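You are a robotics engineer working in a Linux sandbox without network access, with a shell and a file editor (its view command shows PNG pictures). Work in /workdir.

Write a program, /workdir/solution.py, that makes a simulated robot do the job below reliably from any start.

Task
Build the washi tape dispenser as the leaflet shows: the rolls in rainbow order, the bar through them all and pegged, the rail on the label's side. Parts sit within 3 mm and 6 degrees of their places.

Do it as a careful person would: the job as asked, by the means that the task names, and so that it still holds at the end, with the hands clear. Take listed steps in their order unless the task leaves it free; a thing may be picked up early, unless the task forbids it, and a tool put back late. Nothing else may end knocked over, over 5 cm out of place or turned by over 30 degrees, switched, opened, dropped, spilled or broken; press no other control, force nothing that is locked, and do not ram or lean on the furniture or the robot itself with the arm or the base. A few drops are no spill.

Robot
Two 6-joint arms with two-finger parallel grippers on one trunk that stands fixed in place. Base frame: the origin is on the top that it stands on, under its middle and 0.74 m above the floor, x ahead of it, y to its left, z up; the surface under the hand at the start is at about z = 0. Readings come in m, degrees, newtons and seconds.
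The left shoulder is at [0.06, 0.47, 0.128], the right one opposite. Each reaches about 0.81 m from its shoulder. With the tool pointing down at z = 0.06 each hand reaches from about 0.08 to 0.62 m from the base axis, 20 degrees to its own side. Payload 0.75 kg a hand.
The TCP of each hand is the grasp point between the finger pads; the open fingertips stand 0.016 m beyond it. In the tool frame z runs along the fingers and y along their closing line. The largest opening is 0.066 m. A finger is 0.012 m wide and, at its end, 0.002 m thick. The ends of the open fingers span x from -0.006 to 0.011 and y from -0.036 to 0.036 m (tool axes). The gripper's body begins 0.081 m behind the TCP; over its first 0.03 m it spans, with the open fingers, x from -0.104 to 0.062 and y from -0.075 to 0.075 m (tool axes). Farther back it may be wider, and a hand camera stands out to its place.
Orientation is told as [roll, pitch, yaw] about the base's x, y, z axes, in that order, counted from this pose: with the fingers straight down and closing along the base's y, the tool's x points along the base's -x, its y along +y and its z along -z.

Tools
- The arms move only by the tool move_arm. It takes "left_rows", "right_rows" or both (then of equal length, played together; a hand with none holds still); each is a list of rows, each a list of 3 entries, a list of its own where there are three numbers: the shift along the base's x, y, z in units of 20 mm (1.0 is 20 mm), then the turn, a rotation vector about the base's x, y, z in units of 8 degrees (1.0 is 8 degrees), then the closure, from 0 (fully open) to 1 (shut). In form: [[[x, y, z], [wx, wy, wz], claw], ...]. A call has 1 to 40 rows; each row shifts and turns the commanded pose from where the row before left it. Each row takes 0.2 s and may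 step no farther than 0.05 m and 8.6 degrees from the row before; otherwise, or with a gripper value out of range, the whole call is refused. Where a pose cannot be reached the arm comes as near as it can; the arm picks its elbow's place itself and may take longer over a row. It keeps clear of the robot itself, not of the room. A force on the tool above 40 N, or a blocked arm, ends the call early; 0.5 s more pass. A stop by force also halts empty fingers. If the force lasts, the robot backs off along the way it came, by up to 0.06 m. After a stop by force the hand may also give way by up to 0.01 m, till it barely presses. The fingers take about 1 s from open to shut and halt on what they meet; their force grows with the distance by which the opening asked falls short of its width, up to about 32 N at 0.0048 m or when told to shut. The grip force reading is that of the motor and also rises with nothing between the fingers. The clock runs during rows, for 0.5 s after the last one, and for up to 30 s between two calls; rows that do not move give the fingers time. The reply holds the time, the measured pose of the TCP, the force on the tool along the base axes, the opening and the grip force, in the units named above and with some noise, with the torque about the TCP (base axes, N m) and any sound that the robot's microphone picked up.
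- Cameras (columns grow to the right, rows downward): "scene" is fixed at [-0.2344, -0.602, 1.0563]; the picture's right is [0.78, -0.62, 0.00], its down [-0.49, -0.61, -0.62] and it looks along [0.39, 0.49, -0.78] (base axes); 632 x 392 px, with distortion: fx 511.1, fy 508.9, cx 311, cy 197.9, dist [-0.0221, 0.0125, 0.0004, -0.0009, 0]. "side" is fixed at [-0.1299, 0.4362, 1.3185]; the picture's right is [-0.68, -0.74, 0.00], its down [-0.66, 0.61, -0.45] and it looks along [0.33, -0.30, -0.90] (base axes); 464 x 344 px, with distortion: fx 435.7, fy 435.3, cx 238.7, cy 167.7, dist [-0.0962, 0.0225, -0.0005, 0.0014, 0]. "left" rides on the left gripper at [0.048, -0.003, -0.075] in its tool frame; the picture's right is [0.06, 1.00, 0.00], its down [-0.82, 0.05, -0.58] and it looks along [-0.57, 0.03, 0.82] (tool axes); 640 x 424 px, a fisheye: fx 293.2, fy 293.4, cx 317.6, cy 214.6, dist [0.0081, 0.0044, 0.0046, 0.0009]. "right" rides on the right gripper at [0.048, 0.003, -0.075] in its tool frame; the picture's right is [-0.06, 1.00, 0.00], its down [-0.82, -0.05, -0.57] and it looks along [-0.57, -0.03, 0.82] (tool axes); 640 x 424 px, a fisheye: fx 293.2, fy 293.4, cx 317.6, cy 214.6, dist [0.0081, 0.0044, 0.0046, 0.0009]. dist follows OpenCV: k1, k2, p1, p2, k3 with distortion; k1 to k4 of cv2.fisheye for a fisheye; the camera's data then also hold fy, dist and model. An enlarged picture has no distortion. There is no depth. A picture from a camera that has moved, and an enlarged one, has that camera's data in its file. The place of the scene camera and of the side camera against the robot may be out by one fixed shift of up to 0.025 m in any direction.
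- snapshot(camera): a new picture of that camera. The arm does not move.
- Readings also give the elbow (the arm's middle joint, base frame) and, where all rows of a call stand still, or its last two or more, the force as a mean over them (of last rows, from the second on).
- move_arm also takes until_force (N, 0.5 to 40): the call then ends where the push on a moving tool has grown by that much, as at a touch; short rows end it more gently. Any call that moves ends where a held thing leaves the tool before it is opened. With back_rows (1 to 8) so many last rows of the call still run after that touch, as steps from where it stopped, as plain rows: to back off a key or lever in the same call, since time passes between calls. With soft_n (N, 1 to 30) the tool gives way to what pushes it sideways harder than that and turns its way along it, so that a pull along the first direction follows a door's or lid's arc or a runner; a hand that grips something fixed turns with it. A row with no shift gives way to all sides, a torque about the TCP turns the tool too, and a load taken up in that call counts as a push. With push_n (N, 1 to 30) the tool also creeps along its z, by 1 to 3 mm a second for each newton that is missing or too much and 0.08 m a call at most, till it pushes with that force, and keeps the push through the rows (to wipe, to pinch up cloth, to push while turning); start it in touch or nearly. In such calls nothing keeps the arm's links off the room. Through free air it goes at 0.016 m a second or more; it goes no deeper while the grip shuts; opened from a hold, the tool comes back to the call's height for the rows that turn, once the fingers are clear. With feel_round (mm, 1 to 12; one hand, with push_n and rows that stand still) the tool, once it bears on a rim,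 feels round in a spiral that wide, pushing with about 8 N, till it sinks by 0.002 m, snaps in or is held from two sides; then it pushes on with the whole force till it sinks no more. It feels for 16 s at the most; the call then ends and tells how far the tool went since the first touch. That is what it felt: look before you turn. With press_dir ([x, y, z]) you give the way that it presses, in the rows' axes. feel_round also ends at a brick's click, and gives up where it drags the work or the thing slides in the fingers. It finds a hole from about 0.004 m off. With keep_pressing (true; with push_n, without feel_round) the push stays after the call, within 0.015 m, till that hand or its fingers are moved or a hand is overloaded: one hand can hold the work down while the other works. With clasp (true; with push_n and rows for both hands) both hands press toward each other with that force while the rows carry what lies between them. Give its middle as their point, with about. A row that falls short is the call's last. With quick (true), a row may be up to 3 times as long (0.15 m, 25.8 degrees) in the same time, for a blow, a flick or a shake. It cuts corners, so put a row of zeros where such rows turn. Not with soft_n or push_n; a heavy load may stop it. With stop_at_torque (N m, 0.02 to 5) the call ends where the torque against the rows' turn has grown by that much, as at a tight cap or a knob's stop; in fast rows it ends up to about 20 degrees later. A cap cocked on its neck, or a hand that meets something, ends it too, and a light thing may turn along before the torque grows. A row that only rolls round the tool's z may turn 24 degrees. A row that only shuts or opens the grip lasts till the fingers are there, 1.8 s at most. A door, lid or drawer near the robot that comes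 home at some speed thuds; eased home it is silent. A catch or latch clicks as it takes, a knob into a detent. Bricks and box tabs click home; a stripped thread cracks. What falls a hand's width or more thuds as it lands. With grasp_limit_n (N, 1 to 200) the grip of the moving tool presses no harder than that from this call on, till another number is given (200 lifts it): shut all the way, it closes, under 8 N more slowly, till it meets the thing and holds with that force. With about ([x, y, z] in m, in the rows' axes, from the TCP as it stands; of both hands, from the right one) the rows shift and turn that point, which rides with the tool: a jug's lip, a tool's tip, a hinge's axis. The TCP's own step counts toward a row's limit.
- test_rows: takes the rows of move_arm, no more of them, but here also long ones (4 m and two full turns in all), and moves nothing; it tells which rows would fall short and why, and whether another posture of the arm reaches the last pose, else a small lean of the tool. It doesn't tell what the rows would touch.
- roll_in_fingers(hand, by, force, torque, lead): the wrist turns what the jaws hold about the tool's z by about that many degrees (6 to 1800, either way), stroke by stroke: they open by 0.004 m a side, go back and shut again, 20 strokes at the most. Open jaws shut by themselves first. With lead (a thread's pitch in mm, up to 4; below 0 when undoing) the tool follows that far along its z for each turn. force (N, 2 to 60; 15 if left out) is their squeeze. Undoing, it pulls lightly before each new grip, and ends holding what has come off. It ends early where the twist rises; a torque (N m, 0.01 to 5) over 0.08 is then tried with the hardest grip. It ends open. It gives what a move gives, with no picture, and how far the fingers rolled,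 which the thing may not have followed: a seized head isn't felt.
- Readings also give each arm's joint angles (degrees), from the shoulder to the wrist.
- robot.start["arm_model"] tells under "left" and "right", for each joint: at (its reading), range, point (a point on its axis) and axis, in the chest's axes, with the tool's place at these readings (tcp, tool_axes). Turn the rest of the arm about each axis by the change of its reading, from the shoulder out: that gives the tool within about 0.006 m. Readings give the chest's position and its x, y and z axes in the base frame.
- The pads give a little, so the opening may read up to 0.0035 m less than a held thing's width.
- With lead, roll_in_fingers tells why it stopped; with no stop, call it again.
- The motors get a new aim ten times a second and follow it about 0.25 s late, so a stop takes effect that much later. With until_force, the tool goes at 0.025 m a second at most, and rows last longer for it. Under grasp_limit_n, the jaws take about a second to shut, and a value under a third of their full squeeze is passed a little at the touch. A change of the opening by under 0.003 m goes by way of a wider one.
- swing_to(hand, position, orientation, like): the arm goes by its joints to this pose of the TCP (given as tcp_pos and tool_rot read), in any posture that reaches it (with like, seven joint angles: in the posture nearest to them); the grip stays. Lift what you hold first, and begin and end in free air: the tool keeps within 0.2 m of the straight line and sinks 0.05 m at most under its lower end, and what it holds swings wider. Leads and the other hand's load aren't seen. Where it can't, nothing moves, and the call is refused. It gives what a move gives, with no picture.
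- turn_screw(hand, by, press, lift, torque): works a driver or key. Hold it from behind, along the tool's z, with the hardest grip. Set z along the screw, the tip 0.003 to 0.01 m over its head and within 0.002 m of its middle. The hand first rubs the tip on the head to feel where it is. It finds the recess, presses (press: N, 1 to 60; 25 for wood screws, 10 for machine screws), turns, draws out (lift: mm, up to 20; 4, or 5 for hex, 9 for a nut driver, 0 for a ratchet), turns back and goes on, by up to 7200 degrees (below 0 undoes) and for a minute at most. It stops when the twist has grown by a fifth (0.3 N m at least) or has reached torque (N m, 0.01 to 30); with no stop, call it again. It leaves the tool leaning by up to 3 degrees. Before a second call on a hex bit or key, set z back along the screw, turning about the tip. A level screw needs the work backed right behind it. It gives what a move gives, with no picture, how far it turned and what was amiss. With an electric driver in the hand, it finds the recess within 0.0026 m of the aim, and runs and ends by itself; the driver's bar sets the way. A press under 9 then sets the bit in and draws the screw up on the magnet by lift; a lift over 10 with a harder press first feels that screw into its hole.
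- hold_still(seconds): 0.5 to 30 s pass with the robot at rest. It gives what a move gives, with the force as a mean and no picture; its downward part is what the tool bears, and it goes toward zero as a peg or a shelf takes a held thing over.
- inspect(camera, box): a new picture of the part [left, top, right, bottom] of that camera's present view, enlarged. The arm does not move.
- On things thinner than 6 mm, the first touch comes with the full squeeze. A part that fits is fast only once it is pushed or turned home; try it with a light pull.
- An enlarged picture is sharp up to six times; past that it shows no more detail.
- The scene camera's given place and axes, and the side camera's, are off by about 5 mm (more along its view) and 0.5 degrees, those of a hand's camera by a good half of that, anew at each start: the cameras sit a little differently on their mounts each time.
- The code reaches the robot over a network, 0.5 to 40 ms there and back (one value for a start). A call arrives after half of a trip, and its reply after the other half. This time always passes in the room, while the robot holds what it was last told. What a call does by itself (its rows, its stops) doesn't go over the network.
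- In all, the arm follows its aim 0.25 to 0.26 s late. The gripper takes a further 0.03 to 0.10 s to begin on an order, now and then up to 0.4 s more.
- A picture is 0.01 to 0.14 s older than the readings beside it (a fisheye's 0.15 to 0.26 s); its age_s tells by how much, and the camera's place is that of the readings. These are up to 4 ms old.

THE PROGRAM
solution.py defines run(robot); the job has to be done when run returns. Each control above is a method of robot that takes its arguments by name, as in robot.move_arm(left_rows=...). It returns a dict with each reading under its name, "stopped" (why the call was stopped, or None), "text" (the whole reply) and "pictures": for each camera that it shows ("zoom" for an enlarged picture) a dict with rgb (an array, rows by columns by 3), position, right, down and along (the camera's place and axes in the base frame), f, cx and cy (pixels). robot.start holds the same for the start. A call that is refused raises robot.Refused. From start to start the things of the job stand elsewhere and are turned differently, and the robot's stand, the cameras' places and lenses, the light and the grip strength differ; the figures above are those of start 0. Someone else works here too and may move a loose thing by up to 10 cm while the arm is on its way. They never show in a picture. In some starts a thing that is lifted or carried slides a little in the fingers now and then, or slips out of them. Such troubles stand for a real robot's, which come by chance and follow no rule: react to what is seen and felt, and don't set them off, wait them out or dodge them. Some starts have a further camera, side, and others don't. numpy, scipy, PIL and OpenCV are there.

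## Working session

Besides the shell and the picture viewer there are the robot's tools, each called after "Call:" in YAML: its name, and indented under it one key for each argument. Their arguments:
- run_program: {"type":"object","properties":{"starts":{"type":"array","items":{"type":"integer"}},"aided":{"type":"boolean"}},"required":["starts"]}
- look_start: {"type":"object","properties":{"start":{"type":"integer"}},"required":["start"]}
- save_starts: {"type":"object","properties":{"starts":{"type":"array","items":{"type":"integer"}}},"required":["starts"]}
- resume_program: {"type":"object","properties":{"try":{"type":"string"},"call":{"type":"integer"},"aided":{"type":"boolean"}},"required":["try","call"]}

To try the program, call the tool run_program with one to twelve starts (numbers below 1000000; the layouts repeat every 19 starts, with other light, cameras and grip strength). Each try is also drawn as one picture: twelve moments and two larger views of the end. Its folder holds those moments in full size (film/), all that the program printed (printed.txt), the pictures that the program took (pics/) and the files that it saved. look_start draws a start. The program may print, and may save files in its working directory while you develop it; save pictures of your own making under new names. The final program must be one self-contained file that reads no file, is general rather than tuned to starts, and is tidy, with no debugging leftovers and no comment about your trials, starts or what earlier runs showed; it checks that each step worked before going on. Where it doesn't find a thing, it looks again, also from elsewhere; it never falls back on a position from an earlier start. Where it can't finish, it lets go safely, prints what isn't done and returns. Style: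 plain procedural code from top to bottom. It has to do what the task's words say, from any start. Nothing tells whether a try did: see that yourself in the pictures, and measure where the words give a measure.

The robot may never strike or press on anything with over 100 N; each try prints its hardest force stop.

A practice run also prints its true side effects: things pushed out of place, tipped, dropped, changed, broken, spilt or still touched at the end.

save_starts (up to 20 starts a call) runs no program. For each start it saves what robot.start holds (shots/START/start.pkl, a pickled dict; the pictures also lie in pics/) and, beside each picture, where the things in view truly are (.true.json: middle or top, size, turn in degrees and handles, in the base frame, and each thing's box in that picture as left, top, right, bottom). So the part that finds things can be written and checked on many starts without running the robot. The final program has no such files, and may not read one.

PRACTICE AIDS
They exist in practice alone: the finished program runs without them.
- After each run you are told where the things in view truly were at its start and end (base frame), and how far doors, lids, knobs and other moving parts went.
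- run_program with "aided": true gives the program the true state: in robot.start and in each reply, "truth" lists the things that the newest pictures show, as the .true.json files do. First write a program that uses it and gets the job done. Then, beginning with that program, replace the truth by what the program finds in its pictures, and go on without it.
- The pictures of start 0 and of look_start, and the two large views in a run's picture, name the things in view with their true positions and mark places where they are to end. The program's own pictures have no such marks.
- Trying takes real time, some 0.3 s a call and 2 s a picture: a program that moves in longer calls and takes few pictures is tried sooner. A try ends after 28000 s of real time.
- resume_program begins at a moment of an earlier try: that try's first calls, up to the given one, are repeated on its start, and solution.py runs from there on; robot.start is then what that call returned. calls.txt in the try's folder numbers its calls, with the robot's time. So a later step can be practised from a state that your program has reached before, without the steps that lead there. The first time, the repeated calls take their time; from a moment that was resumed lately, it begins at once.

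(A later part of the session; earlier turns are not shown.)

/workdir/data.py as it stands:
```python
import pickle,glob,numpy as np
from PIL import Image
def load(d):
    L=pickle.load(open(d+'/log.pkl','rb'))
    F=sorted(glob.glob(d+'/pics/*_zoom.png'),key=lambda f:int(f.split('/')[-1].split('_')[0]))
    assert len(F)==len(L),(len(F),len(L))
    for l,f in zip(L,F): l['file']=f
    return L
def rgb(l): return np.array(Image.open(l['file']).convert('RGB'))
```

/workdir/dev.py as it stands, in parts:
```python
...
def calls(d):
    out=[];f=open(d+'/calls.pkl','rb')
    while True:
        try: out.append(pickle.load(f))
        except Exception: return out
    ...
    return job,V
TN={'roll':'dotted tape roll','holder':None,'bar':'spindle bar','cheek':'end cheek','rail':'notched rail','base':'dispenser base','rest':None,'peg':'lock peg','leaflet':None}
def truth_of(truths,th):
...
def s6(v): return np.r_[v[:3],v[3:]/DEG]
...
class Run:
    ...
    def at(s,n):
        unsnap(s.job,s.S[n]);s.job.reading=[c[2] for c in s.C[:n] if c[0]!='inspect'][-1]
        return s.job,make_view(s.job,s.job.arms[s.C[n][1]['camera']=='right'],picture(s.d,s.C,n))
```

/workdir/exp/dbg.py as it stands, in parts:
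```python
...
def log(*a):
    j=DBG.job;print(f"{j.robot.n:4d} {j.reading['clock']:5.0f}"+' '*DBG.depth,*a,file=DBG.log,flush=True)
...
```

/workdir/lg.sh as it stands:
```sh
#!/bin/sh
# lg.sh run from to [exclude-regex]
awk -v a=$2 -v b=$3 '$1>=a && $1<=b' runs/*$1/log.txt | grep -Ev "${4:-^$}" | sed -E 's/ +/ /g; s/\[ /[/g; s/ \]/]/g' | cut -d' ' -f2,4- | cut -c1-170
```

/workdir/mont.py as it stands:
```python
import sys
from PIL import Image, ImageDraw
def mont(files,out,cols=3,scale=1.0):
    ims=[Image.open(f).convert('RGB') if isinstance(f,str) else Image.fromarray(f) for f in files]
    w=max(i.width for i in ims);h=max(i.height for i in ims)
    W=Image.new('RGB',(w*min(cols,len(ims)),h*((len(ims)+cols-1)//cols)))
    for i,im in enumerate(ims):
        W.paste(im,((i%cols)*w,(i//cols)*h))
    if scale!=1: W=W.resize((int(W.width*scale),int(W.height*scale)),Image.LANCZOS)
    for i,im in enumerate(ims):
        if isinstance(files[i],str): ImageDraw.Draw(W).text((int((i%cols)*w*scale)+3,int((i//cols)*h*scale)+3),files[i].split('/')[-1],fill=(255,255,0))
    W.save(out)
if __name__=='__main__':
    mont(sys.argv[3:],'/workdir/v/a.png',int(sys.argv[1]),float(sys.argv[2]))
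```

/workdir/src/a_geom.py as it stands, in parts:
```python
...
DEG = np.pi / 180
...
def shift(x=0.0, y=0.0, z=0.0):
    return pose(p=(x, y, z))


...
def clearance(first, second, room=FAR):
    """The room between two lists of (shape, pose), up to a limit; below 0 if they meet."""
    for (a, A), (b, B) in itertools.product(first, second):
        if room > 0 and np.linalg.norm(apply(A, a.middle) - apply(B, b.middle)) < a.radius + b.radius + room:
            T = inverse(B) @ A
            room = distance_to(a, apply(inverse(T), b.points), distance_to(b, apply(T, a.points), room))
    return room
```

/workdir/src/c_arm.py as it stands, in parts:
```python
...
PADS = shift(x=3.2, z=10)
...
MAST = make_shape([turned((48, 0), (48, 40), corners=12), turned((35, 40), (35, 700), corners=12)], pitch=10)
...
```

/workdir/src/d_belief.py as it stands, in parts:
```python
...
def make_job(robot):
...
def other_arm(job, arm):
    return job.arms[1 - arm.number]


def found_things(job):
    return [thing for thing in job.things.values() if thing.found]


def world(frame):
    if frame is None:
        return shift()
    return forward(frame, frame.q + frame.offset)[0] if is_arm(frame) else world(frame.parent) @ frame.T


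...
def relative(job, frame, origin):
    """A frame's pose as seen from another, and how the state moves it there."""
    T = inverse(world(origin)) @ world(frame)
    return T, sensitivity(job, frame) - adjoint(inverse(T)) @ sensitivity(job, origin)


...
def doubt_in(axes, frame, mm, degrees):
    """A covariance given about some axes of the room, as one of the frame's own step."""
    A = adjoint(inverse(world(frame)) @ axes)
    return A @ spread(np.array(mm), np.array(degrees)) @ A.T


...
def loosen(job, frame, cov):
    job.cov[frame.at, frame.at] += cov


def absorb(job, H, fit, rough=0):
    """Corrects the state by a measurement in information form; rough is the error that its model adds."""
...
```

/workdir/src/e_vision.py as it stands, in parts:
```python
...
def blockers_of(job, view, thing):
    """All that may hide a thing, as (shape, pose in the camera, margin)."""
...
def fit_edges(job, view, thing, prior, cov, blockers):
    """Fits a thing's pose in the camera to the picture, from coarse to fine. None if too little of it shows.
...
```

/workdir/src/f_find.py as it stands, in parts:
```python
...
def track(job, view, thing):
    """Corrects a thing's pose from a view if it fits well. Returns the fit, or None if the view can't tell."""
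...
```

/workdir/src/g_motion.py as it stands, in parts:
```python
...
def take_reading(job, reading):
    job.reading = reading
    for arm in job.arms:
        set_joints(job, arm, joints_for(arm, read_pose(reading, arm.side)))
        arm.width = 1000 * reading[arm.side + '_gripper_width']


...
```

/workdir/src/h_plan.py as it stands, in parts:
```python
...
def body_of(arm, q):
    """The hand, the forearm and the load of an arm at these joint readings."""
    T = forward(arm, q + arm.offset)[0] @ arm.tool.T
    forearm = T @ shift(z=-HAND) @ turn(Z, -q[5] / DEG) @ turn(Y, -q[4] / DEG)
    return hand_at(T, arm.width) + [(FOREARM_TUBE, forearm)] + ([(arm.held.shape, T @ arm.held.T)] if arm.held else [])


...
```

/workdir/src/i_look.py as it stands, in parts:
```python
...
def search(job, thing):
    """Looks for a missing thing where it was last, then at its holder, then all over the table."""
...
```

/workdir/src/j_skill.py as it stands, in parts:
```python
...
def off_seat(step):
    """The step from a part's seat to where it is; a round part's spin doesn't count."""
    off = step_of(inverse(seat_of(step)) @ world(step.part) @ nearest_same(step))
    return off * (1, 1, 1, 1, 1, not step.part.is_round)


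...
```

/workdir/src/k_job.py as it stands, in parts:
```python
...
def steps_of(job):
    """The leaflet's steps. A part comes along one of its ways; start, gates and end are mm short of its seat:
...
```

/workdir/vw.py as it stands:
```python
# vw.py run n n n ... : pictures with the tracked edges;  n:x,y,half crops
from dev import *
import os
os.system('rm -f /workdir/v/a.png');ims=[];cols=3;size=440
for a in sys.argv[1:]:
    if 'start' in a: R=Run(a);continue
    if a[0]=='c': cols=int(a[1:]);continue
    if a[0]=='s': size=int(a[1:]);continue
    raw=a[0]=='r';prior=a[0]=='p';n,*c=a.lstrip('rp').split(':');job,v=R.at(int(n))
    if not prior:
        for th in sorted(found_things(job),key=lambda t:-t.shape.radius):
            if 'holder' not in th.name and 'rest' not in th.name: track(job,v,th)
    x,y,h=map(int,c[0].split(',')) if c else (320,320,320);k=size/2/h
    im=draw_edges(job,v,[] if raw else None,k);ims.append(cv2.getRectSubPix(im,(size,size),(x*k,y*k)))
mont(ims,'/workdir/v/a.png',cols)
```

View /workdir/v/a.png

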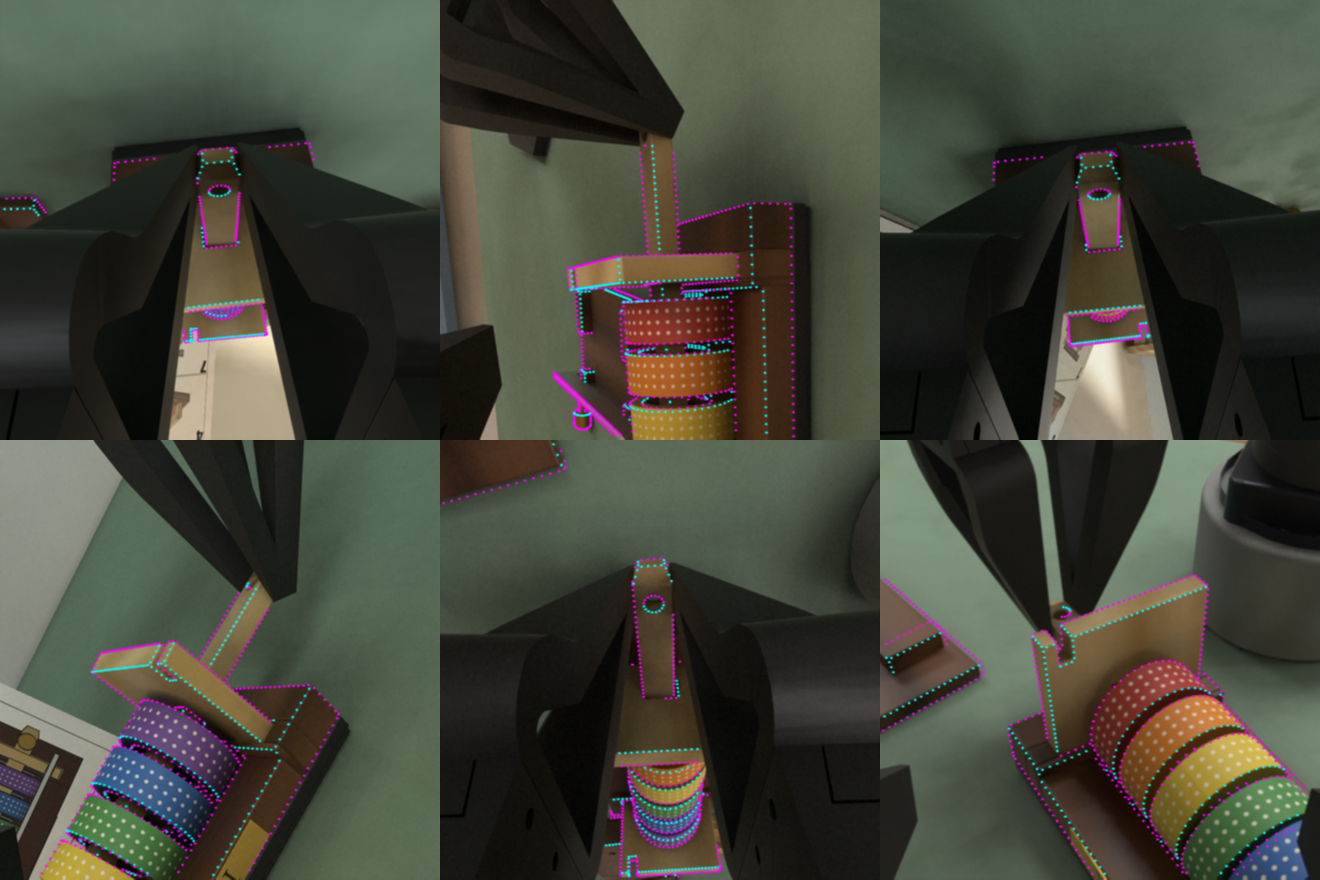

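```bash
cd /workdir && ./lg.sh 016_start19 745 772 ; echo; ./lg.sh 016_start35 596 634; cat > tr.py <<'E'
# tr.py run name a b : truth of a thing over calls
from dev import *
R=Run(sys.argv[1]);last={}
for i in range(int(sys.argv[3]),int(sys.argv[4])+1):
    for t in R.C[i][2].get('truth') or []:
        if any(k in t['name'] for k in sys.argv[2].split(',')):
            s=f"{t['name']} {np.array(t['centre'])*1000} { {k:v for k,v in t.items() if k in ('turn','yaw','tilt','turn_deg')} }"
            if s not in last: print(i,s)
            last[s]=1
E
./py tr.py 016_start19 'base,spindle' 735 772; ./py tr.py 016_start35 'base,spindle' 590 634; ./py -c "
from dev import *
R=Run('016_start35');print(R.C[621][2]['truth'][0])"
```

```text
747 see base r746:- l747:s0.87 c0.83 L199 d0.3/0.1
747 see bar r746:- l747:s0.93 c0.86 L79 d0.8/0.4
747 watch -> [-33.4 -1.4 0.2 -0.2 -0.9 -0.] 
751 settle -> [0.8 0. 0. 0.3 -0.3 -0.1] 
752 slide -> [-0.9 -6.3 -2.1 -0.7 0.5 0.3] 
755 see base r754:- l755:s0.86 c0.85 L222 d0.3/0.0
755 see bar r754:- l755:-
755 watch -> [-26.2 -0.7 -3.3 0.3 0.8 0.3] 
755 gives_way -> False 20 26.3 [0 0 0] 
756 slide -> [-0.3 1. -2.8 -0.3 0.5 0.3] 
757 post_watcher -> [80.9 75.9 231.] 
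760 see base r759:- l760:s0.79 c0.54 L126 d1.9/0.2
760 see bar r759:- l760:-
760 watch -> [-33.9 1.4 -3. 0.4 0.3 0.4] 
760 SETBACK the bar does not show in the hand
761 slide -> [-1.9 4.5 3.4 0.4 0.2 0.9] 
763 mount bar
765 see bar r765:s0.64 c0.89 L129 d4.7/3.0
765 check_hold -> w11.2 off[-0.8 -0. 1.1 1.4 1.1 -1.8] 
765 fit_in right pad[-84. 0. 0.8] z[0.3 0. -1.] y[0. 1. 0.] q[36.8 23.5 100.7 11.8 43.7 -43.8]
767 post_watcher -> [-82.1 153. 186.1] 
770 see base r769:- l770:s0.35 c0.37 L306 d2.7/0.8
770 SETBACK the base is not where it was
772 mount bar
772 search base

596 settle -> [0.4 -0.5 0. 0.2 -0.1 0.] 
597 slide -> [-5.2 -3. -1.4 -0.7 0.3 -0.3] 
600 see base r599:- l600:s0.83 c0.74 L330 d0.4/0.1
600 see bar r599:s0.88 c0.74 L75 d1.9/1.0 l600:-
600 watch -> [-25.9 1.5 -0.9 -0.1 -0.1 -0.5] 
600 gives_way -> False 20 26.0 [0 0 0] 
601 slide -> [0.6 1.7 -1.2 0.1 0.2 -0.1] 
602 post_watcher -> [81.5 -91.6 144.8] 
605 see base r604:- l605:s0.71 c0.46 L215 d1.6/0.6
605 see bar r604:s0.89 c0.76 L85 d1.8/1.1 l605:-
605 watch -> [-33.6 0.9 0.5 0.5 -0.9 0.] 
606 settle -> [-0.9 -0.3 0.9 0.2 -0.2 -0.2] 
609 see base r608:- l609:s0.74 c0.45 L215 d0.4/0.1
609 see bar r608:s0.89 c0.77 L89 d1.0/0.7 l609:-
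609 watch -> [-34.8 0.9 1.2 0. -0.9 -0.1] 
613 settle -> [-0.4 0.5 -0.1 -0.1 0. 0.3] 
614 slide -> [-5.2 -2.8 -0.5 -0.9 0.6 -0.8] 
617 see base r616:- l617:s0.70 c0.45 L203 d0.2/0.1
617 see bar r616:s0.88 c0.66 L77 d1.3/0.9 l617:-
617 watch -> [-25.6 1.2 -0.7 0. 0.2 -1.] 
617 gives_way -> False 20 25.7 [0 0 0] 
618 slide -> [1.8 0.3 -1. 0.1 -0.2 -0.4] 
621 see base r620:- l621:s0.69 c0.41 L194 d0.2/0.1
621 SETBACK the base is not where it was
622 slide -> [5. 1.7 3.6 0.1 -0.3 -1.2] 
624 mount bar
624 search base
630 see roll holder l627:- l630:s0.81 c0.91 L202 d1.8/0.3
630 see parts holder l627:s0.90 c0.79 L369 d1.6/0.7 l630:s0.85 c0.69 L591 d1.4/0.4
630 see bar rest l627:s0.75 c0.70 L364 d1.5/0.3 l630:-
630 see rail l627:s0.94 c0.99 L229 d0.8/0.4 l630:-
630 see first peg l627:s0.91 c0.79 L59 d1.2/6.4 l630:-
630 see second peg l627:s0.91 c0.79 L49 d0.8/1.2 l630:s0.91 c0.87 L60 d0.6/4.4
630 find -> base [154.2 -31.6 -0.] z[-0. 0. 1.] 
633 SETBACK the base is not where it was
634 mount bar
634 search base
735 dispenser base [ 400. -120.   15.] {'yaw': 74.0, 'tilt': 0}
735 spindle bar [ 375. -206.   38.] {'yaw': -106.0, 'tilt': 2}
737 spindle bar [ 390. -151.   38.] {'yaw': -106.0, 'tilt': 3}
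741 spindle bar [ 390. -151.   38.] {'yaw': -107.0, 'tilt': 3}
742 spindle bar [ 389. -153.   39.] {'yaw': -106.0, 'tilt': 3}
743 spindle bar [ 389. -153.   38.] {'yaw': -106.0, 'tilt': 3}
744 spindle bar [ 391. -153.   39.] {'yaw': -106.0, 'tilt': 2}
748 spindle bar [ 391. -153.   38.] {'yaw': -107.0, 'tilt': 2}
751 spindle bar [ 390. -153.   38.] {'yaw': -107.0, 'tilt': 2}
752 spindle bar [ 392. -146.   39.] {'yaw': -106.0, 'tilt': 3}
756 spindle bar [ 389. -152.   40.] {'yaw': -106.0, 'tilt': 4}
757 spindle bar [ 389. -153.   40.] {'yaw': -106.0, 'tilt': 4}
761 dispenser base [ 372. -195.   15.] {'yaw': 76.0, 'tilt': 0}
761 spindle bar [ 346. -288.   41.] {'yaw': -106.0, 'tilt': 1}
762 spindle bar [ 346. -293.   39.] {'yaw': -106.0, 'tilt': 1}
763 dispenser base [ 372. -196.   15.] {'yaw': 76.0, 'tilt': 0}
763 spindle bar [ 340. -466.  192.] {'yaw': -177.0, 'tilt': 21}
764 spindle bar [ 340. -466.  193.] {'yaw': -177.0, 'tilt': 21}
766 spindle bar [ 346. -298.   56.] {'yaw': -107.0, 'tilt': 4}
768 spindle bar [ 345. -298.   56.] {'yaw': -107.0, 'tilt': 4}
771 spindle bar [ 345. -297.   56.] {'yaw': -107.0, 'tilt': 4}
772 spindle bar [ 341. -459.  196.] {'yaw': -177.0, 'tilt': 17}
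590 dispenser base [176.  10.  15.] {'yaw': 50.0, 'tilt': 0}
590 spindle bar [155. -16.  39.] {'yaw': -130.0, 'tilt': 2}
591 spindle bar [154. -17.  39.] {'yaw': -130.0, 'tilt': 2}
595 spindle bar [154. -16.  39.] {'yaw': -129.0, 'tilt': 3}
597 spindle bar [158.  -9.  40.] {'yaw': -130.0, 'tilt': 3}
598 spindle bar [158.  -9.  40.] {'yaw': -130.0, 'tilt': 4}
601 spindle bar [154. -15.  40.] {'yaw': -130.0, 'tilt': 4}
606 spindle bar [153. -16.  40.] {'yaw': -130.0, 'tilt': 3}
610 spindle bar [152. -16.  39.] {'yaw': -129.0, 'tilt': 2}
612 spindle bar [154. -16.  39.] {'yaw': -129.0, 'tilt': 2}
614 spindle bar [159. -10.  39.] {'yaw': -131.0, 'tilt': 2}
615 spindle bar [159.  -9.  39.] {'yaw': -131.0, 'tilt': 3}
618 spindle bar [156. -16.  40.] {'yaw': -129.0, 'tilt': 3}
619 spindle bar [155. -16.  40.] {'yaw': -129.0, 'tilt': 3}
622 dispenser base [149. -29.  15.] {'yaw': 49.0, 'tilt': 0}
622 spindle bar [  67. -128.   43.] {'yaw': -131.0, 'tilt': 2}
623 spindle bar [  64. -129.   42.] {'yaw': -130.0, 'tilt': 2}
624 spindle bar [ 341. -469.  204.] {'yaw': 180.0, 'tilt': 13}
625 spindle bar [ 341. -469.  203.] {'yaw': 180.0, 'tilt': 13}
628 spindle bar [ 341. -469.  202.] {'yaw': 180.0, 'tilt': 13}
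634 spindle bar [ 341. -469.  201.] {'yaw': 180.0, 'tilt': 13}
{'name': 'dispenser base', 'centre': [0.176, 0.01, 0.015], 'size': [0.17, 0.08, 0.03], 'yaw': 50.0, 'tilt': 0, 'foot_top_z': [0.0, 0.03]}
```

```bash
cd /workdir && ./py vw.py 016_start19 747 755 760 016_start35 600 605 617 c3 s440; ./py tr.py 016_start31 'base,spindle' 586 606; ./py tr.py 016_start28 'base,spindle' 596 621; cat > t_bar.py <<'E'
from dev import *
for a in sys.argv[1:]:
    if 'start' in a: R=Run(a);continue
    job,v=R.at(int(a));S=steps_of(job)[8];bar=S.part
    for th in [S.base]+[t for t in found_things(job) if t.parent is S.base]: track(job,v,th)
    b=s6(off_seat(S))
    arm=[a for a in job.arms if a.held][0];pads=world(arm.tool)@PADS
    T,H=relative(job,bar,v.arm.camera);sl=doubt_in(pads,bar,(.5,.05,.5),(.3,3,.2))
    f=fit_edges(job,v,bar,T,H@job.cov@H.T+sl,blockers_of(job,v,bar))
    if f is None: print(a,'none');continue
    loosen(job,bar,sl);absorb(job,H,f,bar.rough)
    T,H=relative(job,bar,S.base)
    print(a,v.arm.side,'L%.0f s%.2f c%.2f'%(f.length,f.support,f.colour),b,s6(off_seat(S)),'sd',s6(np.sqrt(np.diag(H@job.cov@H.T))))
E
./py t_bar.py 016_start19 746 747 754 755 760 016_start35 593 594 599 600 604 608 616 016_start31 605 606 016_start28 620 621
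```

```text
586 dispenser base [229. -86.  15.] {'yaw': 18.0, 'tilt': 0}
586 spindle bar [  57. -139.   39.] {'yaw': -162.0, 'tilt': 1}
587 spindle bar [  70. -135.   39.] {'yaw': -162.0, 'tilt': 2}
591 spindle bar [  84. -131.   39.] {'yaw': -162.0, 'tilt': 2}
595 spindle bar [ 127. -117.   38.] {'yaw': -162.0, 'tilt': 2}
599 spindle bar [ 141. -113.   38.] {'yaw': -163.0, 'tilt': 3}
603 spindle bar [196. -95.  38.] {'yaw': -162.0, 'tilt': 3}
596 dispenser base [ 433. -290.   15.] {'yaw': -106.0, 'tilt': 0}
596 spindle bar [ 389. -450.   37.] {'yaw': -106.0, 'tilt': 3}
599 spindle bar [ 389. -450.   38.] {'yaw': -105.0, 'tilt': 3}
600 spindle bar [ 392. -435.   38.] {'yaw': -105.0, 'tilt': 4}
604 spindle bar [ 405. -390.   38.] {'yaw': -105.0, 'tilt': 4}
614 spindle bar [ 408. -379.   38.] {'yaw': -106.0, 'tilt': 4}
615 spindle bar [ 407. -379.   38.] {'yaw': -106.0, 'tilt': 4}
618 spindle bar [ 423. -324.   39.] {'yaw': -106.0, 'tilt': 4}
746 right L68 s0.91 c0.84 [-33.33  -1.08  -0.47  -0.08  -0.49  -0.01] [-33.46  -1.1   -1.03   0.02   0.01  -0.05] sd [0.75 0.35 1.68 0.5  1.2  0.26]
747 left L77 s0.93 c0.87 [-33.34  -1.15  -0.61  -0.13  -0.54   0.01] [-33.35  -1.32   0.33  -0.23  -0.98   0.  ] sd [1.07 1.   1.22 0.41 0.65 0.49]
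754 right L62 s0.90 c0.78 [-26.4   -0.19  -3.14   0.35   0.76   0.38] [-26.63  -0.34  -0.77   0.47  -0.86   0.27] sd [0.79 0.38 1.85 0.52 1.32 0.29]
755 left L64 s0.93 c0.80 [-26.17  -0.66  -3.42   0.27   0.83   0.33] [-26.09  -0.77   0.2    0.23  -1.77   0.2 ] sd [1.22 1.08 1.32 0.44 0.72 0.54]
760 left L26 s0.93 c0.86 [-33.92   1.35  -3.     0.37   0.35   0.32] [-33.86   1.8   -0.28   0.36  -1.5    0.1 ] sd [0.82 0.76 2.32 0.52 1.48 0.51]
593 right L85 s0.88 c0.76 [-35.75  -0.96  -0.37   0.22   0.29   0.63] [-35.78  -1.21  -0.04   0.23   0.03   0.45] sd [0.81 0.34 1.74 0.56 1.26 0.25]
594 left L77 s0.86 c0.63 [-34.36  -0.77   0.07   0.25   0.46   0.34] [-34.34  -0.66   1.66   0.18  -0.79   0.3 ] sd [1.4  1.   1.36 0.47 0.68 0.48]
599 right L76 s0.88 c0.74 [-26.34   1.23  -3.56  -0.25   0.49  -0.01] [-26.5    0.68   0.18  -0.19  -2.06  -0.41] sd [0.75 0.35 1.92 0.56 1.39 0.27]
600 left L58 s0.84 c0.53 [-25.74   1.65  -2.3   -0.17   0.69  -0.21] [-25.72   1.39   2.85  -0.09  -2.91  -0.37] sd [1.42 1.   1.38 0.5  0.71 0.48]
604 right L89 s0.89 c0.76 [-34.58  -0.28  -1.91   0.25   0.15   0.11] [-34.58  -0.2    1.11   0.46  -1.85   0.15] sd [0.76 0.34 1.74 0.61 1.25 0.25]
608 right L92 s0.90 c0.77 [-35.9   -0.13  -0.74  -0.08  -0.33   0.05] [-35.8   -0.05   1.01  -0.01  -1.62   0.1 ] sd [0.76 0.33 1.72 0.65 1.23 0.25]
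616 right L80 s0.88 c0.66 [-26.62   0.36  -2.86  -0.06   1.16  -0.63] [-26.65  -0.09  -0.12  -0.02  -0.81  -0.95] sd [0.78 0.35 1.92 0.69 1.39 0.27]
605 right L56 s0.86 c0.70 [-34.23   0.17  -0.45   0.38   0.12   0.2 ] [-34.42   0.12  -0.86   0.45   0.42   0.16] sd [0.98 0.46 1.79 0.51 1.22 0.31]
606 left L83 s0.83 c0.23 [-33.33   0.21  -0.48   0.22   0.29  -0.08] [-33.33   0.05  -0.46  -0.16   0.35  -0.12] sd [1.21 1.31 0.61 0.44 0.3  0.53]
620 right L52 s0.90 c0.78 [36.69 -0.12  0.89 -0.05  0.18 -0.35] [36.71 -0.22 -0.37 -0.15 -0.61 -0.28] sd [0.88 0.5  1.53 0.49 1.03 0.32]
621 left L58 s0.93 c0.67 [36.48  0.12  1.49 -0.03  0.04 -0.52] [36.49  0.08  1.25  0.12  0.12 -0.54] sd [0.63 1.22 0.55 0.42 0.29 0.54]
```

View /workdir/v/a.png

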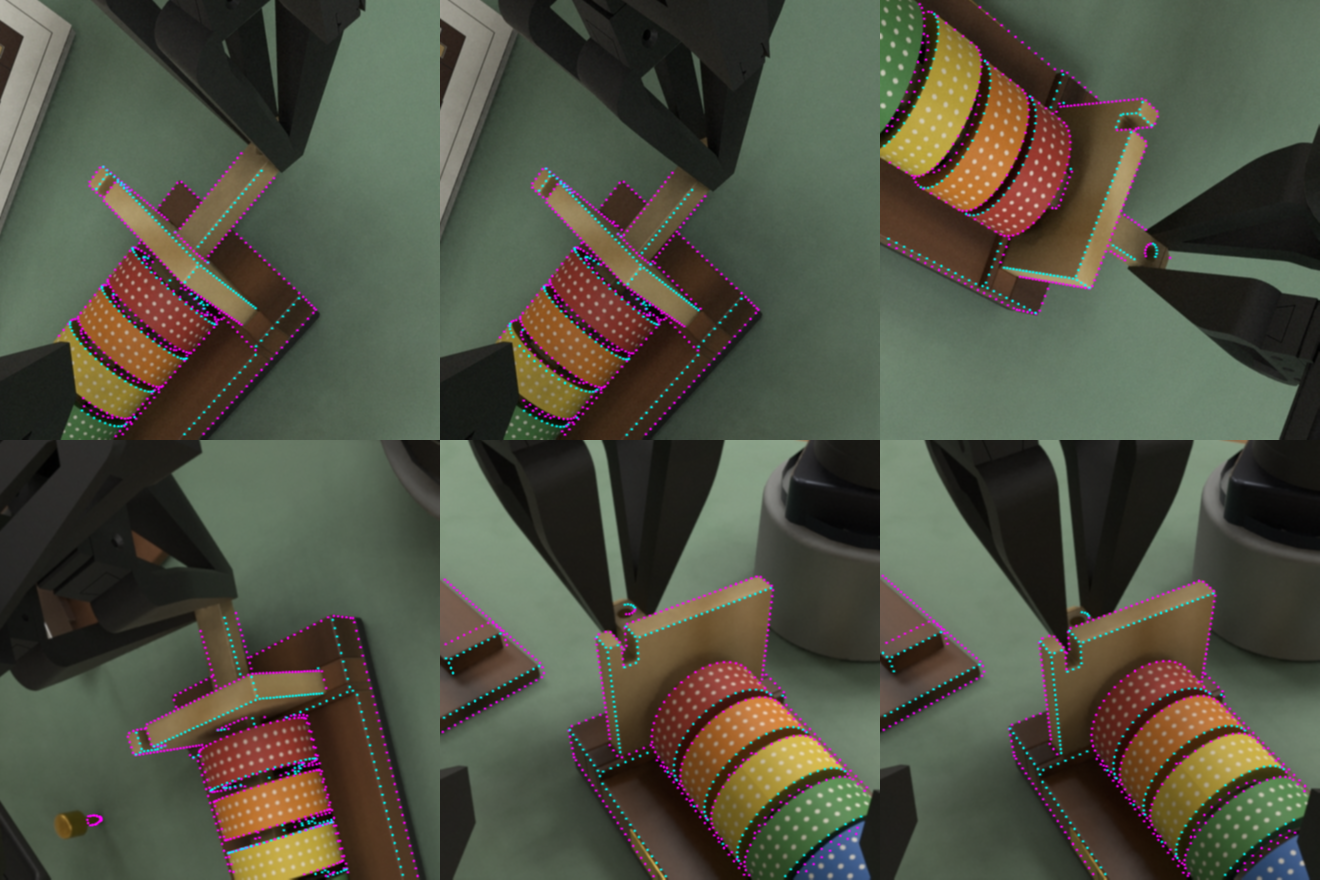

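```bash
cd /workdir && ./lg.sh 016_start36 50 225 'see |pass_gate' | grep -Ev "settle" | head -64; ./py tr.py 016_start36 'base,cheek' 60 225 | cut -c1-80 | awk '{printf "%s | ", $0} END {print ""}' | sed -E "s/'yaw': //g; s/'tilt': //g; s/end cheek//g; s/ +/ /g" | cut -c1-2500
```

```text
52 take_hold -> width 6.8 
53 slide -> [-0.2 0.5 -3.6 0.3 0.6 0.2] 
55 check_hold -> w6.8 off[0.4 0. -1.8 0.3 0.1 -0.3] 
55 fit_in left pad[0. -3.8 15.8] z[-0. 0.3 -1.] y[-1. 0. 0.] q[-69.3 47.2 58.5 -1. 62.1 0.4]
57 post_watcher -> [-13.4 141. 112.6] 
60 watch -> [0.9 0.3 71. -0.4 -0.5 0.1] 
61 slide -> [0.9 1.3 -0.8 -0.1 0.1 0.2] 
62 slide -> [1.5 1.1 1.9 -0.3 -0.3 0.2] 
65 watch -> [-1.9 -0. 21.9 0.8 0.2 0.2] 
70 watch -> [0.2 -0.8 18.4 0.1 0.1 -0.1] 
73 slide -> [-0.5 -0.6 7.4 -0.5 -0.2 -0.2] 
76 watch -> [0.5 0.2 13.1 0.5 0.2 -0.1] 
76 gives_way -> False 6 13.3 [0. 0. 0.] 
77 slide -> [-1. -0.6 -0.7 0.1 0.2 -0.] 
78 post_watcher -> [-108.9 100.5 113.6] 
81 watch -> [1.4 1. 20.5 0.6 0.3 0.1] 
86 watch -> [0.7 -0.1 19.7 0.4 0.5 0.1] 
90 slide -> [-0. -0.6 7.3 -0.4 -0.2 0.1] 
93 watch -> [0.4 0.5 13.3 0.4 -0. -0.1] 
93 gives_way -> False 6 13.5 [0. 0. 0.] 
94 slide -> [0.1 0.2 -2.9 0.1 0.1 0.] 
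97 watch -> [-0.6 0.1 17.8 0.1 0.2 0.2] 
102 watch -> [-0.4 -0.3 18.9 0.1 0.2 -0.] 
110 slide -> [1.6 -0.9 9.1 -1.1 -0.2 0.2] 
113 watch -> [-1.1 1.8 15.1 1. -0.3 0.] 
113 gives_way -> False 6 15.6 [0. 0. 0.] 
114 slide -> [2.5 0.2 3.2 -0.4 -0.2 -0.1] 
117 watch -> [-2.4 1.5 23.4 0.5 0.1 0.1] 
125 watch -> [-0.3 -0.5 18.5 -0.4 0.1 -0.] 
132 slide -> [0.2 0. 7.6 -0.3 -0.2 -0.1] 
135 watch -> [0. 0.6 13.4 0.2 -0.2 -0.2] 
135 gives_way -> False 6 13.5 [0. 0.6 0.] 
136 slide -> [0.6 -0.5 -1.9 0.2 0. -0.1] 
137 post_watcher -> [114.5 182.6 108.1] 
140 watch -> [0.6 1.5 21.1 0.4 -0.2 -0.3] 
144 watch -> [0.5 -0.6 21.1 -0.2 -0.1 -0.4] 
150 slide -> [2.1 -0.6 10. -1. -0.5 -0.] 
153 watch -> [-1.7 1.5 16. 0.9 0.1 0.1] 
153 gives_way -> False 6 16.5 [0. -0.6 0.] 
154 slide -> [2. -0.1 1.7 -0.1 -0.2 0.2] 
157 watch -> [-1.3 0.8 21.8 0.2 0.1 0.1] 
165 watch -> [0.8 0. 21.4 0.1 0.2 0.1] 
166 slide -> [-0.2 -0.5 7.4 -0.6 -0.4 0.1] 
169 watch -> [0.7 0.5 13.5 0.6 0.3 0.3] 
169 gives_way -> False 6 13.8 [0.6 0. 0.] 
170 slide -> [-1.7 -0.5 -1.9 -0.1 0.1 -0.2] 
173 watch -> [1.3 0.3 18.5 0.3 -0.3 -0.3] 
182 watch -> [-0.1 0.2 21.2 0.3 -0.2 0.1] 
189 slide -> [1.6 0.8 9.6 -0.7 -0.2 0.] 
192 watch -> [-2.4 0.3 15.8 0.4 -0.2 0.1] 
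192 gives_way -> False 6 16.0 [-0.6 0. 0.] 
193 slide -> [2.9 2.2 -0. 0.3 -0. 0.1] 
194 post_watcher -> [-23.6 172. 75.7] 
197 watch -> [-4.1 -0.5 20.6 -0.7 0.2 0.3] 
207 watch -> [-0.8 3. 21.3 0.8 0.2 -0.] 
213 slide -> [-0.4 -0.5 2.3 -0.4 -0.2 -0.] 
216 watch -> [0.6 0.1 8.1 0. -0.1 -0.] 
216 gives_way -> True 6 8.1 [0. 0. 0.] 
217 slide -> [-0.3 -0.5 2.7 -0.3 0. -0.1] 
220 watch -> [0.6 0.2 -0.3 0.2 -0.2 -0.] 
220 gives_way -> True -3 -0.2 [0. 0. 0.] 
222 slide -> [1.3 -2.5 -3.4 -0.2 -0.2 0.2] 
225 watch -> [0.6 0.2 -0.5 -0.1 -0. 0.1] 
225 mount -> DONE first cheek [0.6 0.2 -0.5 -0.1 -0. 0.1] [15s]
60 dispenser base [188. -88. 15.] {-158.0, 0} | 60 [517. 263. 35.] {-121.0, 0} | 60 [248. -63. 109.] {-157.0, 1} | 61 [249. -61. 82.] {-157.0, 0} | 62 [250. -62. 59.] {-157.0, 1} | 66 [250. -62. 58.] {-157.0, 1} | 67 [248. -62. 56.] {-158.0, 0} | 72 [248. -63. 56.] {-158.0, 1} | 73 [248. -63. 50.] {-158.0, 1} | 77 [248. -64. 57.] {-158.0, 0} | 78 [248. -64. 58.] {-158.0, 0} | 82 [248. -63. 58.] {-158.0, 0} | 83 [248. -63. 57.] {-158.0, 0} | 88 [248. -62. 57.] {-158.0, 0} | 90 [249. -64. 51.] {-158.0, 0} | 94 [249. -63. 55.] {-158.0, 0} | 98 [249. -62. 56.] {-157.0, 1} | 99 [249. -62. 56.] {-158.0, 1} | 100 [249. -63. 56.] {-158.0, 0} | 103 [249. -64. 57.] {-158.0, 0} | 104 [249. -63. 57.] {-158.0, 0} | 105 [249. -62. 57.] {-158.0, 1} | 106 [247. -63. 58.] {-158.0, 0} | 107 [247. -64. 58.] {-158.0, 0} | 108 [247. -63. 56.] {-158.0, 0} | 109 [247. -62. 56.] {-158.0, 1} | 110 [250. -64. 53.] {-158.0, 1} | 114 [251. -63. 61.] {-158.0, 1} | 115 [252. -64. 61.] {-158.0, 1} | 119 [250. -64. 60.] {-158.0, 1} | 120 [248. -65. 60.] {-158.0, 1} | 121 [248. -66. 60.] {-158.0, 1} | 122 [249. -63. 57.] {-158.0, 1} | 123 [249. -63. 56.] {-158.0, 1} | 126 [249. -64. 56.] {-158.0, 1} | 127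 [249. -62. 55.] {-158.0, 1} | 132 [249. -64. 51.] {-158.0, 1} | 137 [249. -64. 58.] {-158.0, 0} | 141 [249. -62. 58.] {-158.0, 1} | 145 [248. -62. 58.] {-158.0, 1} | 146 [249. -64. 59.] {-158.0, 0} | 147 [248. -61. 54.] {-157.0, 1} | 148 [249. -61. 54.] {-157.0, 1} | 149 [249. -62. 57.] {-157.0, 1} | 150 [251. -63. 53.] {-157.0, 1} | 151 [251. -64. 53.] {-157.0, 1} | 154 [251. -63. 59.] {-157.0, 0} | 158 [250. -62. 59.] {-157.0, 0} | 159 [250. -64. 59.] {-158.0, 0} | 161 [248. -64. 58.] {-157.0, 0} | 162 [249. -63. 59.] {-157.0, 0} | 166 [249. -64. 51.] {-157.0, 0} | 167 dispenser base [188. -89. 15.] {-158.0, 0} | 170 [248. -64. 55.] {-158.0, 0} | 171 [248. -64. 56.] {-158.0, 0} | 175 [251. -62. 56.] {-158.0, 0} | 176 [251. -62. 56.] {-157.0, 0} | 177 [250. -61. 56.] {-157.0, 1} | 178 [251. -62. 57.] {-157.0, 0} | 179 [249. -63. 58.] {-157.0, 0} | 180 [250. -63. 58.] {-157.0, 0} | 183 [250. -63. 59.] {-157.0, 0} | 184 [249. -64. 59.] {-158.0, 1} | 185 [250. -63. 59.] {-158.0, 0} | 186 [249. -62. 59.] {-158.0, 0} | 189 [252. -62. 53.] {-158.0, 0} | 193 [252. -60. 57.] {-158.0, 1} | 194 [253. -61. 58.] {-158.0, 1} | 198 [250. -62. 58.] {-158.0, 1} | 200 [250. -63. 60.] {-158.0, 0} | 203 [247. -62. 58.] {-158.0, 1} | 204 [250. -66. 59.] {-158.0, 0} | 205 [251. -66. 59.] {-158.0, 0} | 208 [
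```

```bash
cd /workdir && ./py -c "
from dev import *
for d in sorted(glob.glob('runs/01[456]*')):
    C=calls(d)
    for i,c in enumerate(C):
        t=c[2].get('text','')
        if 'out of reach' in t:
            side='left' if 'left hand out' in t else 'right';job=make_job(Record(start=C[0][2]));take_reading(job,c[2]);a=job.arms[side=='right']
            k=t.index('out of reach');print(d,i,side,t[k+45:k+190].split('\n')[0]);print('   q',a.q/DEG,world(a.tool)[:3,3],'mast',[round(clearance([b],[(MAST,shift())],200)) for b in body_of(a,a.q)],'shoulder',[round(clearance([b],[job.fixtures[side]],200)) for b in body_of(a,a.q)],'other',clearance(body_of(a,a.q),body_of(other_arm(job,a),other_arm(job,a).q),200))
"
```

```text
runs/014_start36 212 right n: row 5 (row 5: joint 5 at its end (1 is at the shoulder); short by 0.018 m and 2.0 degrees)
   q [  77.53   52.9    88.96 -145.05  125.41  154.4 ] [251.1 -38.3 250.1] mast [139, 108, 42, 53] shoulder [200, 200, 200, 141] other 200
runs/014_start36 213 right n: row 12 (row 12: joint 4 at its end (1 is at the shoulder); short by 0.02 m and 9.0 degrees)
   q [  65.03   42.25   90.54 -175.15  105.58  153.78] [293.   -8.4 327.8] mast [200, 136, 106, 163] shoulder [200, 200, 184, 140] other 200
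runs/014_start36 214 right n: row 8 (row 8: the arm is stretched; short by 0.01 m and 5.0 degrees)
   q [  85.73   65.92    3.82 -118.75   91.32  121.27] [273.7  38.7 445.2] mast [134, 134, 28, 17] shoulder [200, 200, 200, 195] other 190.18194391354933
runs/014_start36 215 right n: row 1 (row 1: the arm is stretched; short by 0.01 m and 4.0 degrees)
   q [  85.89   66.93    2.69 -118.28   91.19  120.51] [273.3  41.9 439.6] mast [134, 134, 28, 14] shoulder [200, 200, 200, 197] other 190.84645246730685
runs/016_start31 649 left n: row 1 (row 1: the arm would meet the robot's body; short by 0.022 m and 4.0 degrees)
   q [-121.44    8.73   48.63   37.99   53.57 -154.28] [-99.4  19.7 549.3] mast [27, 62, 46, 105] shoulder [200, 200, 200, 133] other 200
runs/016_start31 650 left n: row 2 (row 2: the arm would meet the robot's body; short by 0.021 m and 4.0 degrees)
   q [-120.22   10.26   40.34   33.8    49.83 -154.6 ] [-101.5   24.2  603. ] mast [26, 66, 55, 110] shoulder [200, 200, 200, 152] other 200
runs/016_start31 651 left n: row 4 (row 4: joint 6 at its end (1 is at the shoulder); short by 0.005 m and 1.0 degrees)
   q [-118.6     0.98   63.28   37.26   36.23 -175.65] [-98.2  30.6 549.3] mast [22, 72, 57, 118] shoulder [200, 200, 200, 152] other 200
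runs/016_start31 652 left n: row 1 (row 1: joint 6 at its end (1 is at the shoulder); short by 0.04 m and 6.0 degrees)
   q [-118.53    1.15   62.37   36.83   36.11 -175.46] [-98.4  31.1 555. ] mast [25, 73, 58, 120] shoulder [200, 200, 200, 152] other 200
runs/016_start31 653 left n: row 2 (row 2: joint 6 at its end (1 is at the shoulder); short by 0.012 m and 2.0 degrees)
   q [-119.9    -2.02   65.31   32.45   40.24 -175.35] [-100.6   52.   539.7] mast [33, 82, 68, 128] shoulder [200, 200, 200, 142] other 200
runs/016_start31 654 left n: row 1 (row 1: joint 6 at its end (1 is at the shoulder); short by 0.045 m and 7.0 degrees)
   q [-120.09   -1.99   64.9    32.77   40.58 -175.68] [-100.5   52.9  542. ] mast [35, 81, 68, 129] shoulder [200, 200, 200, 142] other 200
runs/016_start31 655 left n: row 2 (row 2: joint 6 at its end (1 is at the shoulder); short by 0.021 m and 4.0 degrees)
   q [-120.53   -3.5    66.36   28.56   41.68 -175.06] [-106.    63.6  534.2] mast [42, 91, 70, 132] shoulder [200, 200, 200, 140] other 200
runs/016_start31 656 left n: row 1 (row 1: joint 6 at its end (1 is at the shoulder); short by 0.043 m and 7.0 degrees)
   q [-120.67   -3.5    66.33   29.     41.86 -175.43] [-105.8   63.9  534.4] mast [42, 91, 70, 132] shoulder [200, 200, 200, 139] other 200
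runs/016_start31 657 left n: row 2 (row 2: joint 6 at its end (1 is at the shoulder); short by 0.021 m and 4.0 degrees)
   q [-121.36   -5.05   67.61   25.38   43.2  -175.45] [-111.5   76.1  528.2] mast [51, 103, 75, 133] shoulder [200, 200, 200, 151] other 200
runs/016_start31 658 left n: row 1 (row 1: joint 6 at its end (1 is at the shoulder); short by 0.043 m and 7.0 degrees)
   q [-121.4    -5.07   67.46   25.62   43.41 -175.6 ] [-110.7   76.5  529.2] mast [52, 102, 74, 133] shoulder [200, 200, 200, 150] other 200
runs/016_start31 659 left n: row 2 (row 2: joint 6 at its end (1 is at the shoulder); short by 0.021 m and 4.0 degrees)
   q [-121.95   -6.51   68.77   22.21   44.53 -175.36] [-116.    87.9  522.9] mast [63, 113, 79, 137] shoulder [200, 200, 200, 160] other 200
runs/016_start31 660 left n: row 1 (row 1: joint 6 at its end (1 is at the shoulder); short by 0.043 m and 7.0 degrees)
   q [-121.83   -6.54   68.51   21.73   44.73 -175.34] [-115.6   88.6  524.2] mast [63, 113, 78, 138] shoulder [200, 200, 200, 160] other 200
runs/016_start31 661 left n: row 2 (row 2: joint 6 at its end (1 is at the shoulder); short by 0.021 m and 3.0 degrees)
   q [-122.46   -8.03   69.86   18.94   46.34 -175.74] [-119.4  100.7  517. ] mast [73, 124, 82, 139] shoulder [200, 200, 200, 168] other 200
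runs/016_start31 662 left n: row 1 (row 1: joint 6 at its end (1 is at the shoulder); short by 0.044 m and 7.0 degrees)
   q [-122.39   -8.03   69.8    18.42   46.08 -175.6 ] [-120.4  100.9  517.9] mast [74, 126, 81, 139] shoulder [200, 200, 200, 169] other 200
runs/016_start31 663 left n: row 1 (row 1: joint 6 at its end (1 is at the shoulder); short by 0.044 m and 7.0 degrees)
   q [-122.2    -7.53   69.15   18.08   45.79 -175.12] [-121.6   98.4  520.1] mast [72, 126, 81, 137] shoulder [200, 200, 200, 168] other 200
runs/016_start31 664 left n: row 1 (row 1: joint 6 at its end (1 is at the shoulder); short by 0.045 m and 7.0 degrees)
   q [-122.15   -6.65   67.99   17.97   45.75 -174.98] [-123.8   94.8  523. ] mast [72, 128, 79, 133] shoulder [200, 200, 200, 166] other 200
runs/016_start31 665 left n: row 1 (row 1: joint 6 at its end (1 is at the shoulder); short by 0.041 m and 6.0 degrees)
   q [-121.74   -6.16   67.6    17.35   44.92 -174.74] [-124.9   91.3  524.8] mast [70, 128, 77, 131] shoulder [200, 200, 200, 166] other 200
runs/016_start36 456 left n: row 1 (row 1: the arm is stretched; short by 0.023 m and 4.0 degrees)
   q [-68.12  69.15   7.25 -19.05 106.45  83.  ] [212.7 -77.7 118.1] mast [121, 136, 100, 126] shoulder [200, 200, 200, 194] other 200
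runs/016_start36 457 left n: row 1 (row 1: the arm is stretched; short by 0.029 m and 8.0 degrees)
   q [-68.11  68.96   7.64 -19.03 106.22  82.98] [212.7 -77.7 118. ] mast [121, 137, 100, 126] shoulder [200, 200, 200, 193] other 200
runs/016_start36 458 left n: row 1 (row 1: the arm is stretched; short by 0.029 m and 8.0 degrees)
   q [-68.19  69.25   5.23 -19.2  107.39  82.77] [212.1 -78.6 127.2] mast [121, 139, 99, 125] shoulder [200, 200, 200, 194] other 200
runs/016_start36 459 left n: row 1 (row 1: the arm is stretched; short by 0.03 m and 8.0 degrees)
   q [-68.23  69.44   4.48 -19.22 107.67  82.74] [211.9 -79.1 129. ] mast [121, 139, 99, 124] shoulder [200, 200, 200, 194] other 200
runs/016_start36 460 left n: row 1 (row 1: the arm is stretched; short by 0.029 m and 8.0 degrees)
   q [-68.21  68.91   5.13 -19.28 107.51  83.26] [211.6 -78.5 131.1] mast [122, 137, 97, 124] shoulder [200, 200, 200, 195] other 200
runs/016_start36 461 left n: row 1 (row 1: the arm is stretched; short by 0.03 m and 8.0 degrees)
   q [-68.37  69.01   5.16 -19.16 107.5   83.65] [210.4 -78.8 129.8] mast [122, 136, 96, 123] shoulder [200, 200, 200, 195] other 200
runs/016_start36 462 left n: row 1 (row 1: the arm is stretched; short by 0.032 m and 8.0 degrees)
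   q [-68.42  69.09   5.01 -19.17 107.56  83.58] [210.  -79.  129.8] mast [122, 136, 96, 123] shoulder [200, 200, 200, 195] other 200
runs/016_start36 464 left n: row 2 (row 2: the arm is stretched; short by 0.005 m and 5.0 degrees)
   q [-68.45  69.92   3.28 -18.71 108.5   91.3 ] [211.4 -78.5 129.6] mast [135, 142, 80, 125] shoulder [200, 200, 200, 195] other 200
runs/016_start36 465 left n: row 1 (row 1: the arm is stretched; short by 0.028 m and 8.0 degrees)
   q [-68.44  70.9    3.11 -18.81 108.53  91.8 ] [211.2 -78.7 120.9] mast [135, 141, 80, 123] shoulder [200, 200, 200, 197] other 200
runs/016_start36 467 left n: row 2 (row 2: the arm is stretched; short by 0.03 m and 8.0 degrees)
   q [-70.46  69.49   7.15 -18.43 104.01  92.04] [194.3 -91.3 114.4] mast [125, 130, 73, 112] shoulder [200, 200, 200, 194] other 200
runs/016_start36 468 left n: row 1 (row 1: the arm is stretched; short by 0.028 m and 8.0 degrees)
   q [-70.5   69.19   8.16 -18.37 103.5   92.14] [193.9 -91.1 112.3] mast [123, 130, 74, 112] shoulder [200, 200, 200, 195] other 200
runs/016_start36 470 left n: row 2 (row 2: the arm is stretched; short by 0.028 m and 8.0 degrees)
   q [-73.05  73.1    3.02 -18.48 103.89  91.2 ] [ 170.8 -104.2   98.8] mast [104, 124, 74, 98] shoulder [200, 200, 200, 199] other 200
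runs/016_start36 472 left n: row 1 (row 1: the arm is stretched; short by 0.03 m and 8.0 degrees)
   q [-73.08  73.11   2.97 -18.38 103.94  91.28] [ 170.8 -104.1   98.8] mast [104, 123, 74, 98] shoulder [200, 200, 200, 199] other 200
```

```bash
cd /workdir && cat > pushes.py <<'E'
# pushes.py runglob part : believed nose offsets after first pushes
import sys,glob,re,numpy as np
nose={'cheek':28,'roll':0,'peg':14,'rail':10,'bar':0}[sys.argv[2]];O={'True':[],'False':[]}
for d in sorted(glob.glob(f'/workdir/runs/{sys.argv[1]}*')):
    name=''
    for l in open(d+'/log.txt'):
        w=l.split()
        if len(w)<4: continue
        if w[2]=='mount' and w[3]!='->': name=' '.join(w[3:])
        if w[2]=='watch': o=np.array(re.search(r'\[(.*?)\]',l).group(1).split(),float)
        if w[2]=='gives_way' and sys.argv[2] in name:
            O[w[4]].append(f"{d.split('start')[1]}{name[0]}({o[0]-nose*np.radians(o[4]):.1f} {o[1]+nose*np.radians(o[3]):.1f} {o[2]:.1f} y{o[5]:.1f} {w[5]}>{w[6]})")
for k,v in O.items(): print(k,len(v),*v)
E
./py pushes.py 016 cheek; ./py pushes.py 016 roll | grep False
```

```text
True 24 19f(-0.2 -0.4 6.4 y0.4 6>6.6) 19f(-0.4 0.2 -0.7 y0.5 -3>-0.5) 19s(-0.1 0.5 5.3 y-0.4 6>5.4) 19s(-0.2 -0.4 -0.7 y-0.2 -3>-0.6) 23f(0.5 -1.1 7.9 y0.3 6>8.0) 23f(0.3 -1.0 0.1 y0.1 -3>0.2) 23s(0.2 0.4 6.3 y-0.1 6>6.6) 23s(0.1 0.1 0.0 y-0.2 -3>0.4) 28f(0.2 0.3 7.7 y0.1 6>7.9) 28f(0.1 0.1 -0.6 y0.3 -3>-0.6) 28s(0.3 -0.5 4.6 y0.1 6>4.7) 28s(-0.0 0.0 -0.8 y0.3 -3>-0.7) 31f(-0.5 -0.3 6.1 y0.1 6>6.2) 31f(-0.6 -1.4 -0.9 y0.0 -3>-0.7) 31s(-0.6 0.2 10.4 y-0.2 6>10.5) 31s(-0.5 0.3 1.8 y-0.2 -3>1.9) 35f(0.7 0.4 6.6 y-0.1 6>6.7) 35f(-0.2 -0.2 -0.0 y-0.0 -3>0.0) 35s(0.0 0.5 7.1 y-0.1 6>7.2) 35s(0.0 0.4 -0.7 y-0.2 -3>-0.6) 36f(0.6 0.1 8.1 y-0.0 6>8.1) 36f(0.7 0.3 -0.3 y-0.0 -3>-0.2)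 36s(-0.4 -0.8 5.1 y-0.3 6>5.4) 36s(0.1 0.1 -0.5 y-0.3 -3>-0.2)
False 15 19s(0.1 -0.2 13.9 y0.3 6>14.1) 19s(-2.6 -3.4 15.4 y-0.4 6>15.7) 19s(2.0 -0.6 15.5 y0.3 6>15.8) 23f(-0.8 0.2 10.9 y0.7 6>13.1) 23f(0.8 0.8 13.8 y-0.3 6>16.0) 28f(-1.0 2.2 15.3 y0.4 6>15.8) 28f(-0.2 0.7 11.9 y-0.2 6>13.4) 31s(1.9 -2.4 16.4 y0.0 6>16.5) 36f(0.4 0.4 13.1 y-0.1 6>13.3) 36f(0.4 0.7 13.3 y-0.1 6>13.5) 36f(-1.0 2.3 15.1 y0.0 6>15.6) 36f(0.1 0.7 13.4 y-0.2 6>13.5) 36f(-1.7 1.9 16.0 y0.1 6>16.5) 36f(0.6 0.8 13.5 y0.3 6>13.8) 36f(-2.3 0.5 15.8 y0.1 6>16.0)
False 6 19o(-8.6 0.7 4.2 y-0.0 0>8.7) 19b(-7.3 -0.9 0.2 y-0.0 0>7.4) 23b(-17.5 -1.3 -4.6 y-0.0 8>17.7) 31y(-16.2 0.2 0.4 y0.0 8>17.1) 31v(-16.5 2.1 2.6 y0.0 8>16.7) 35v(-17.5 0.2 2.7 y0.0 8>17.6)
```

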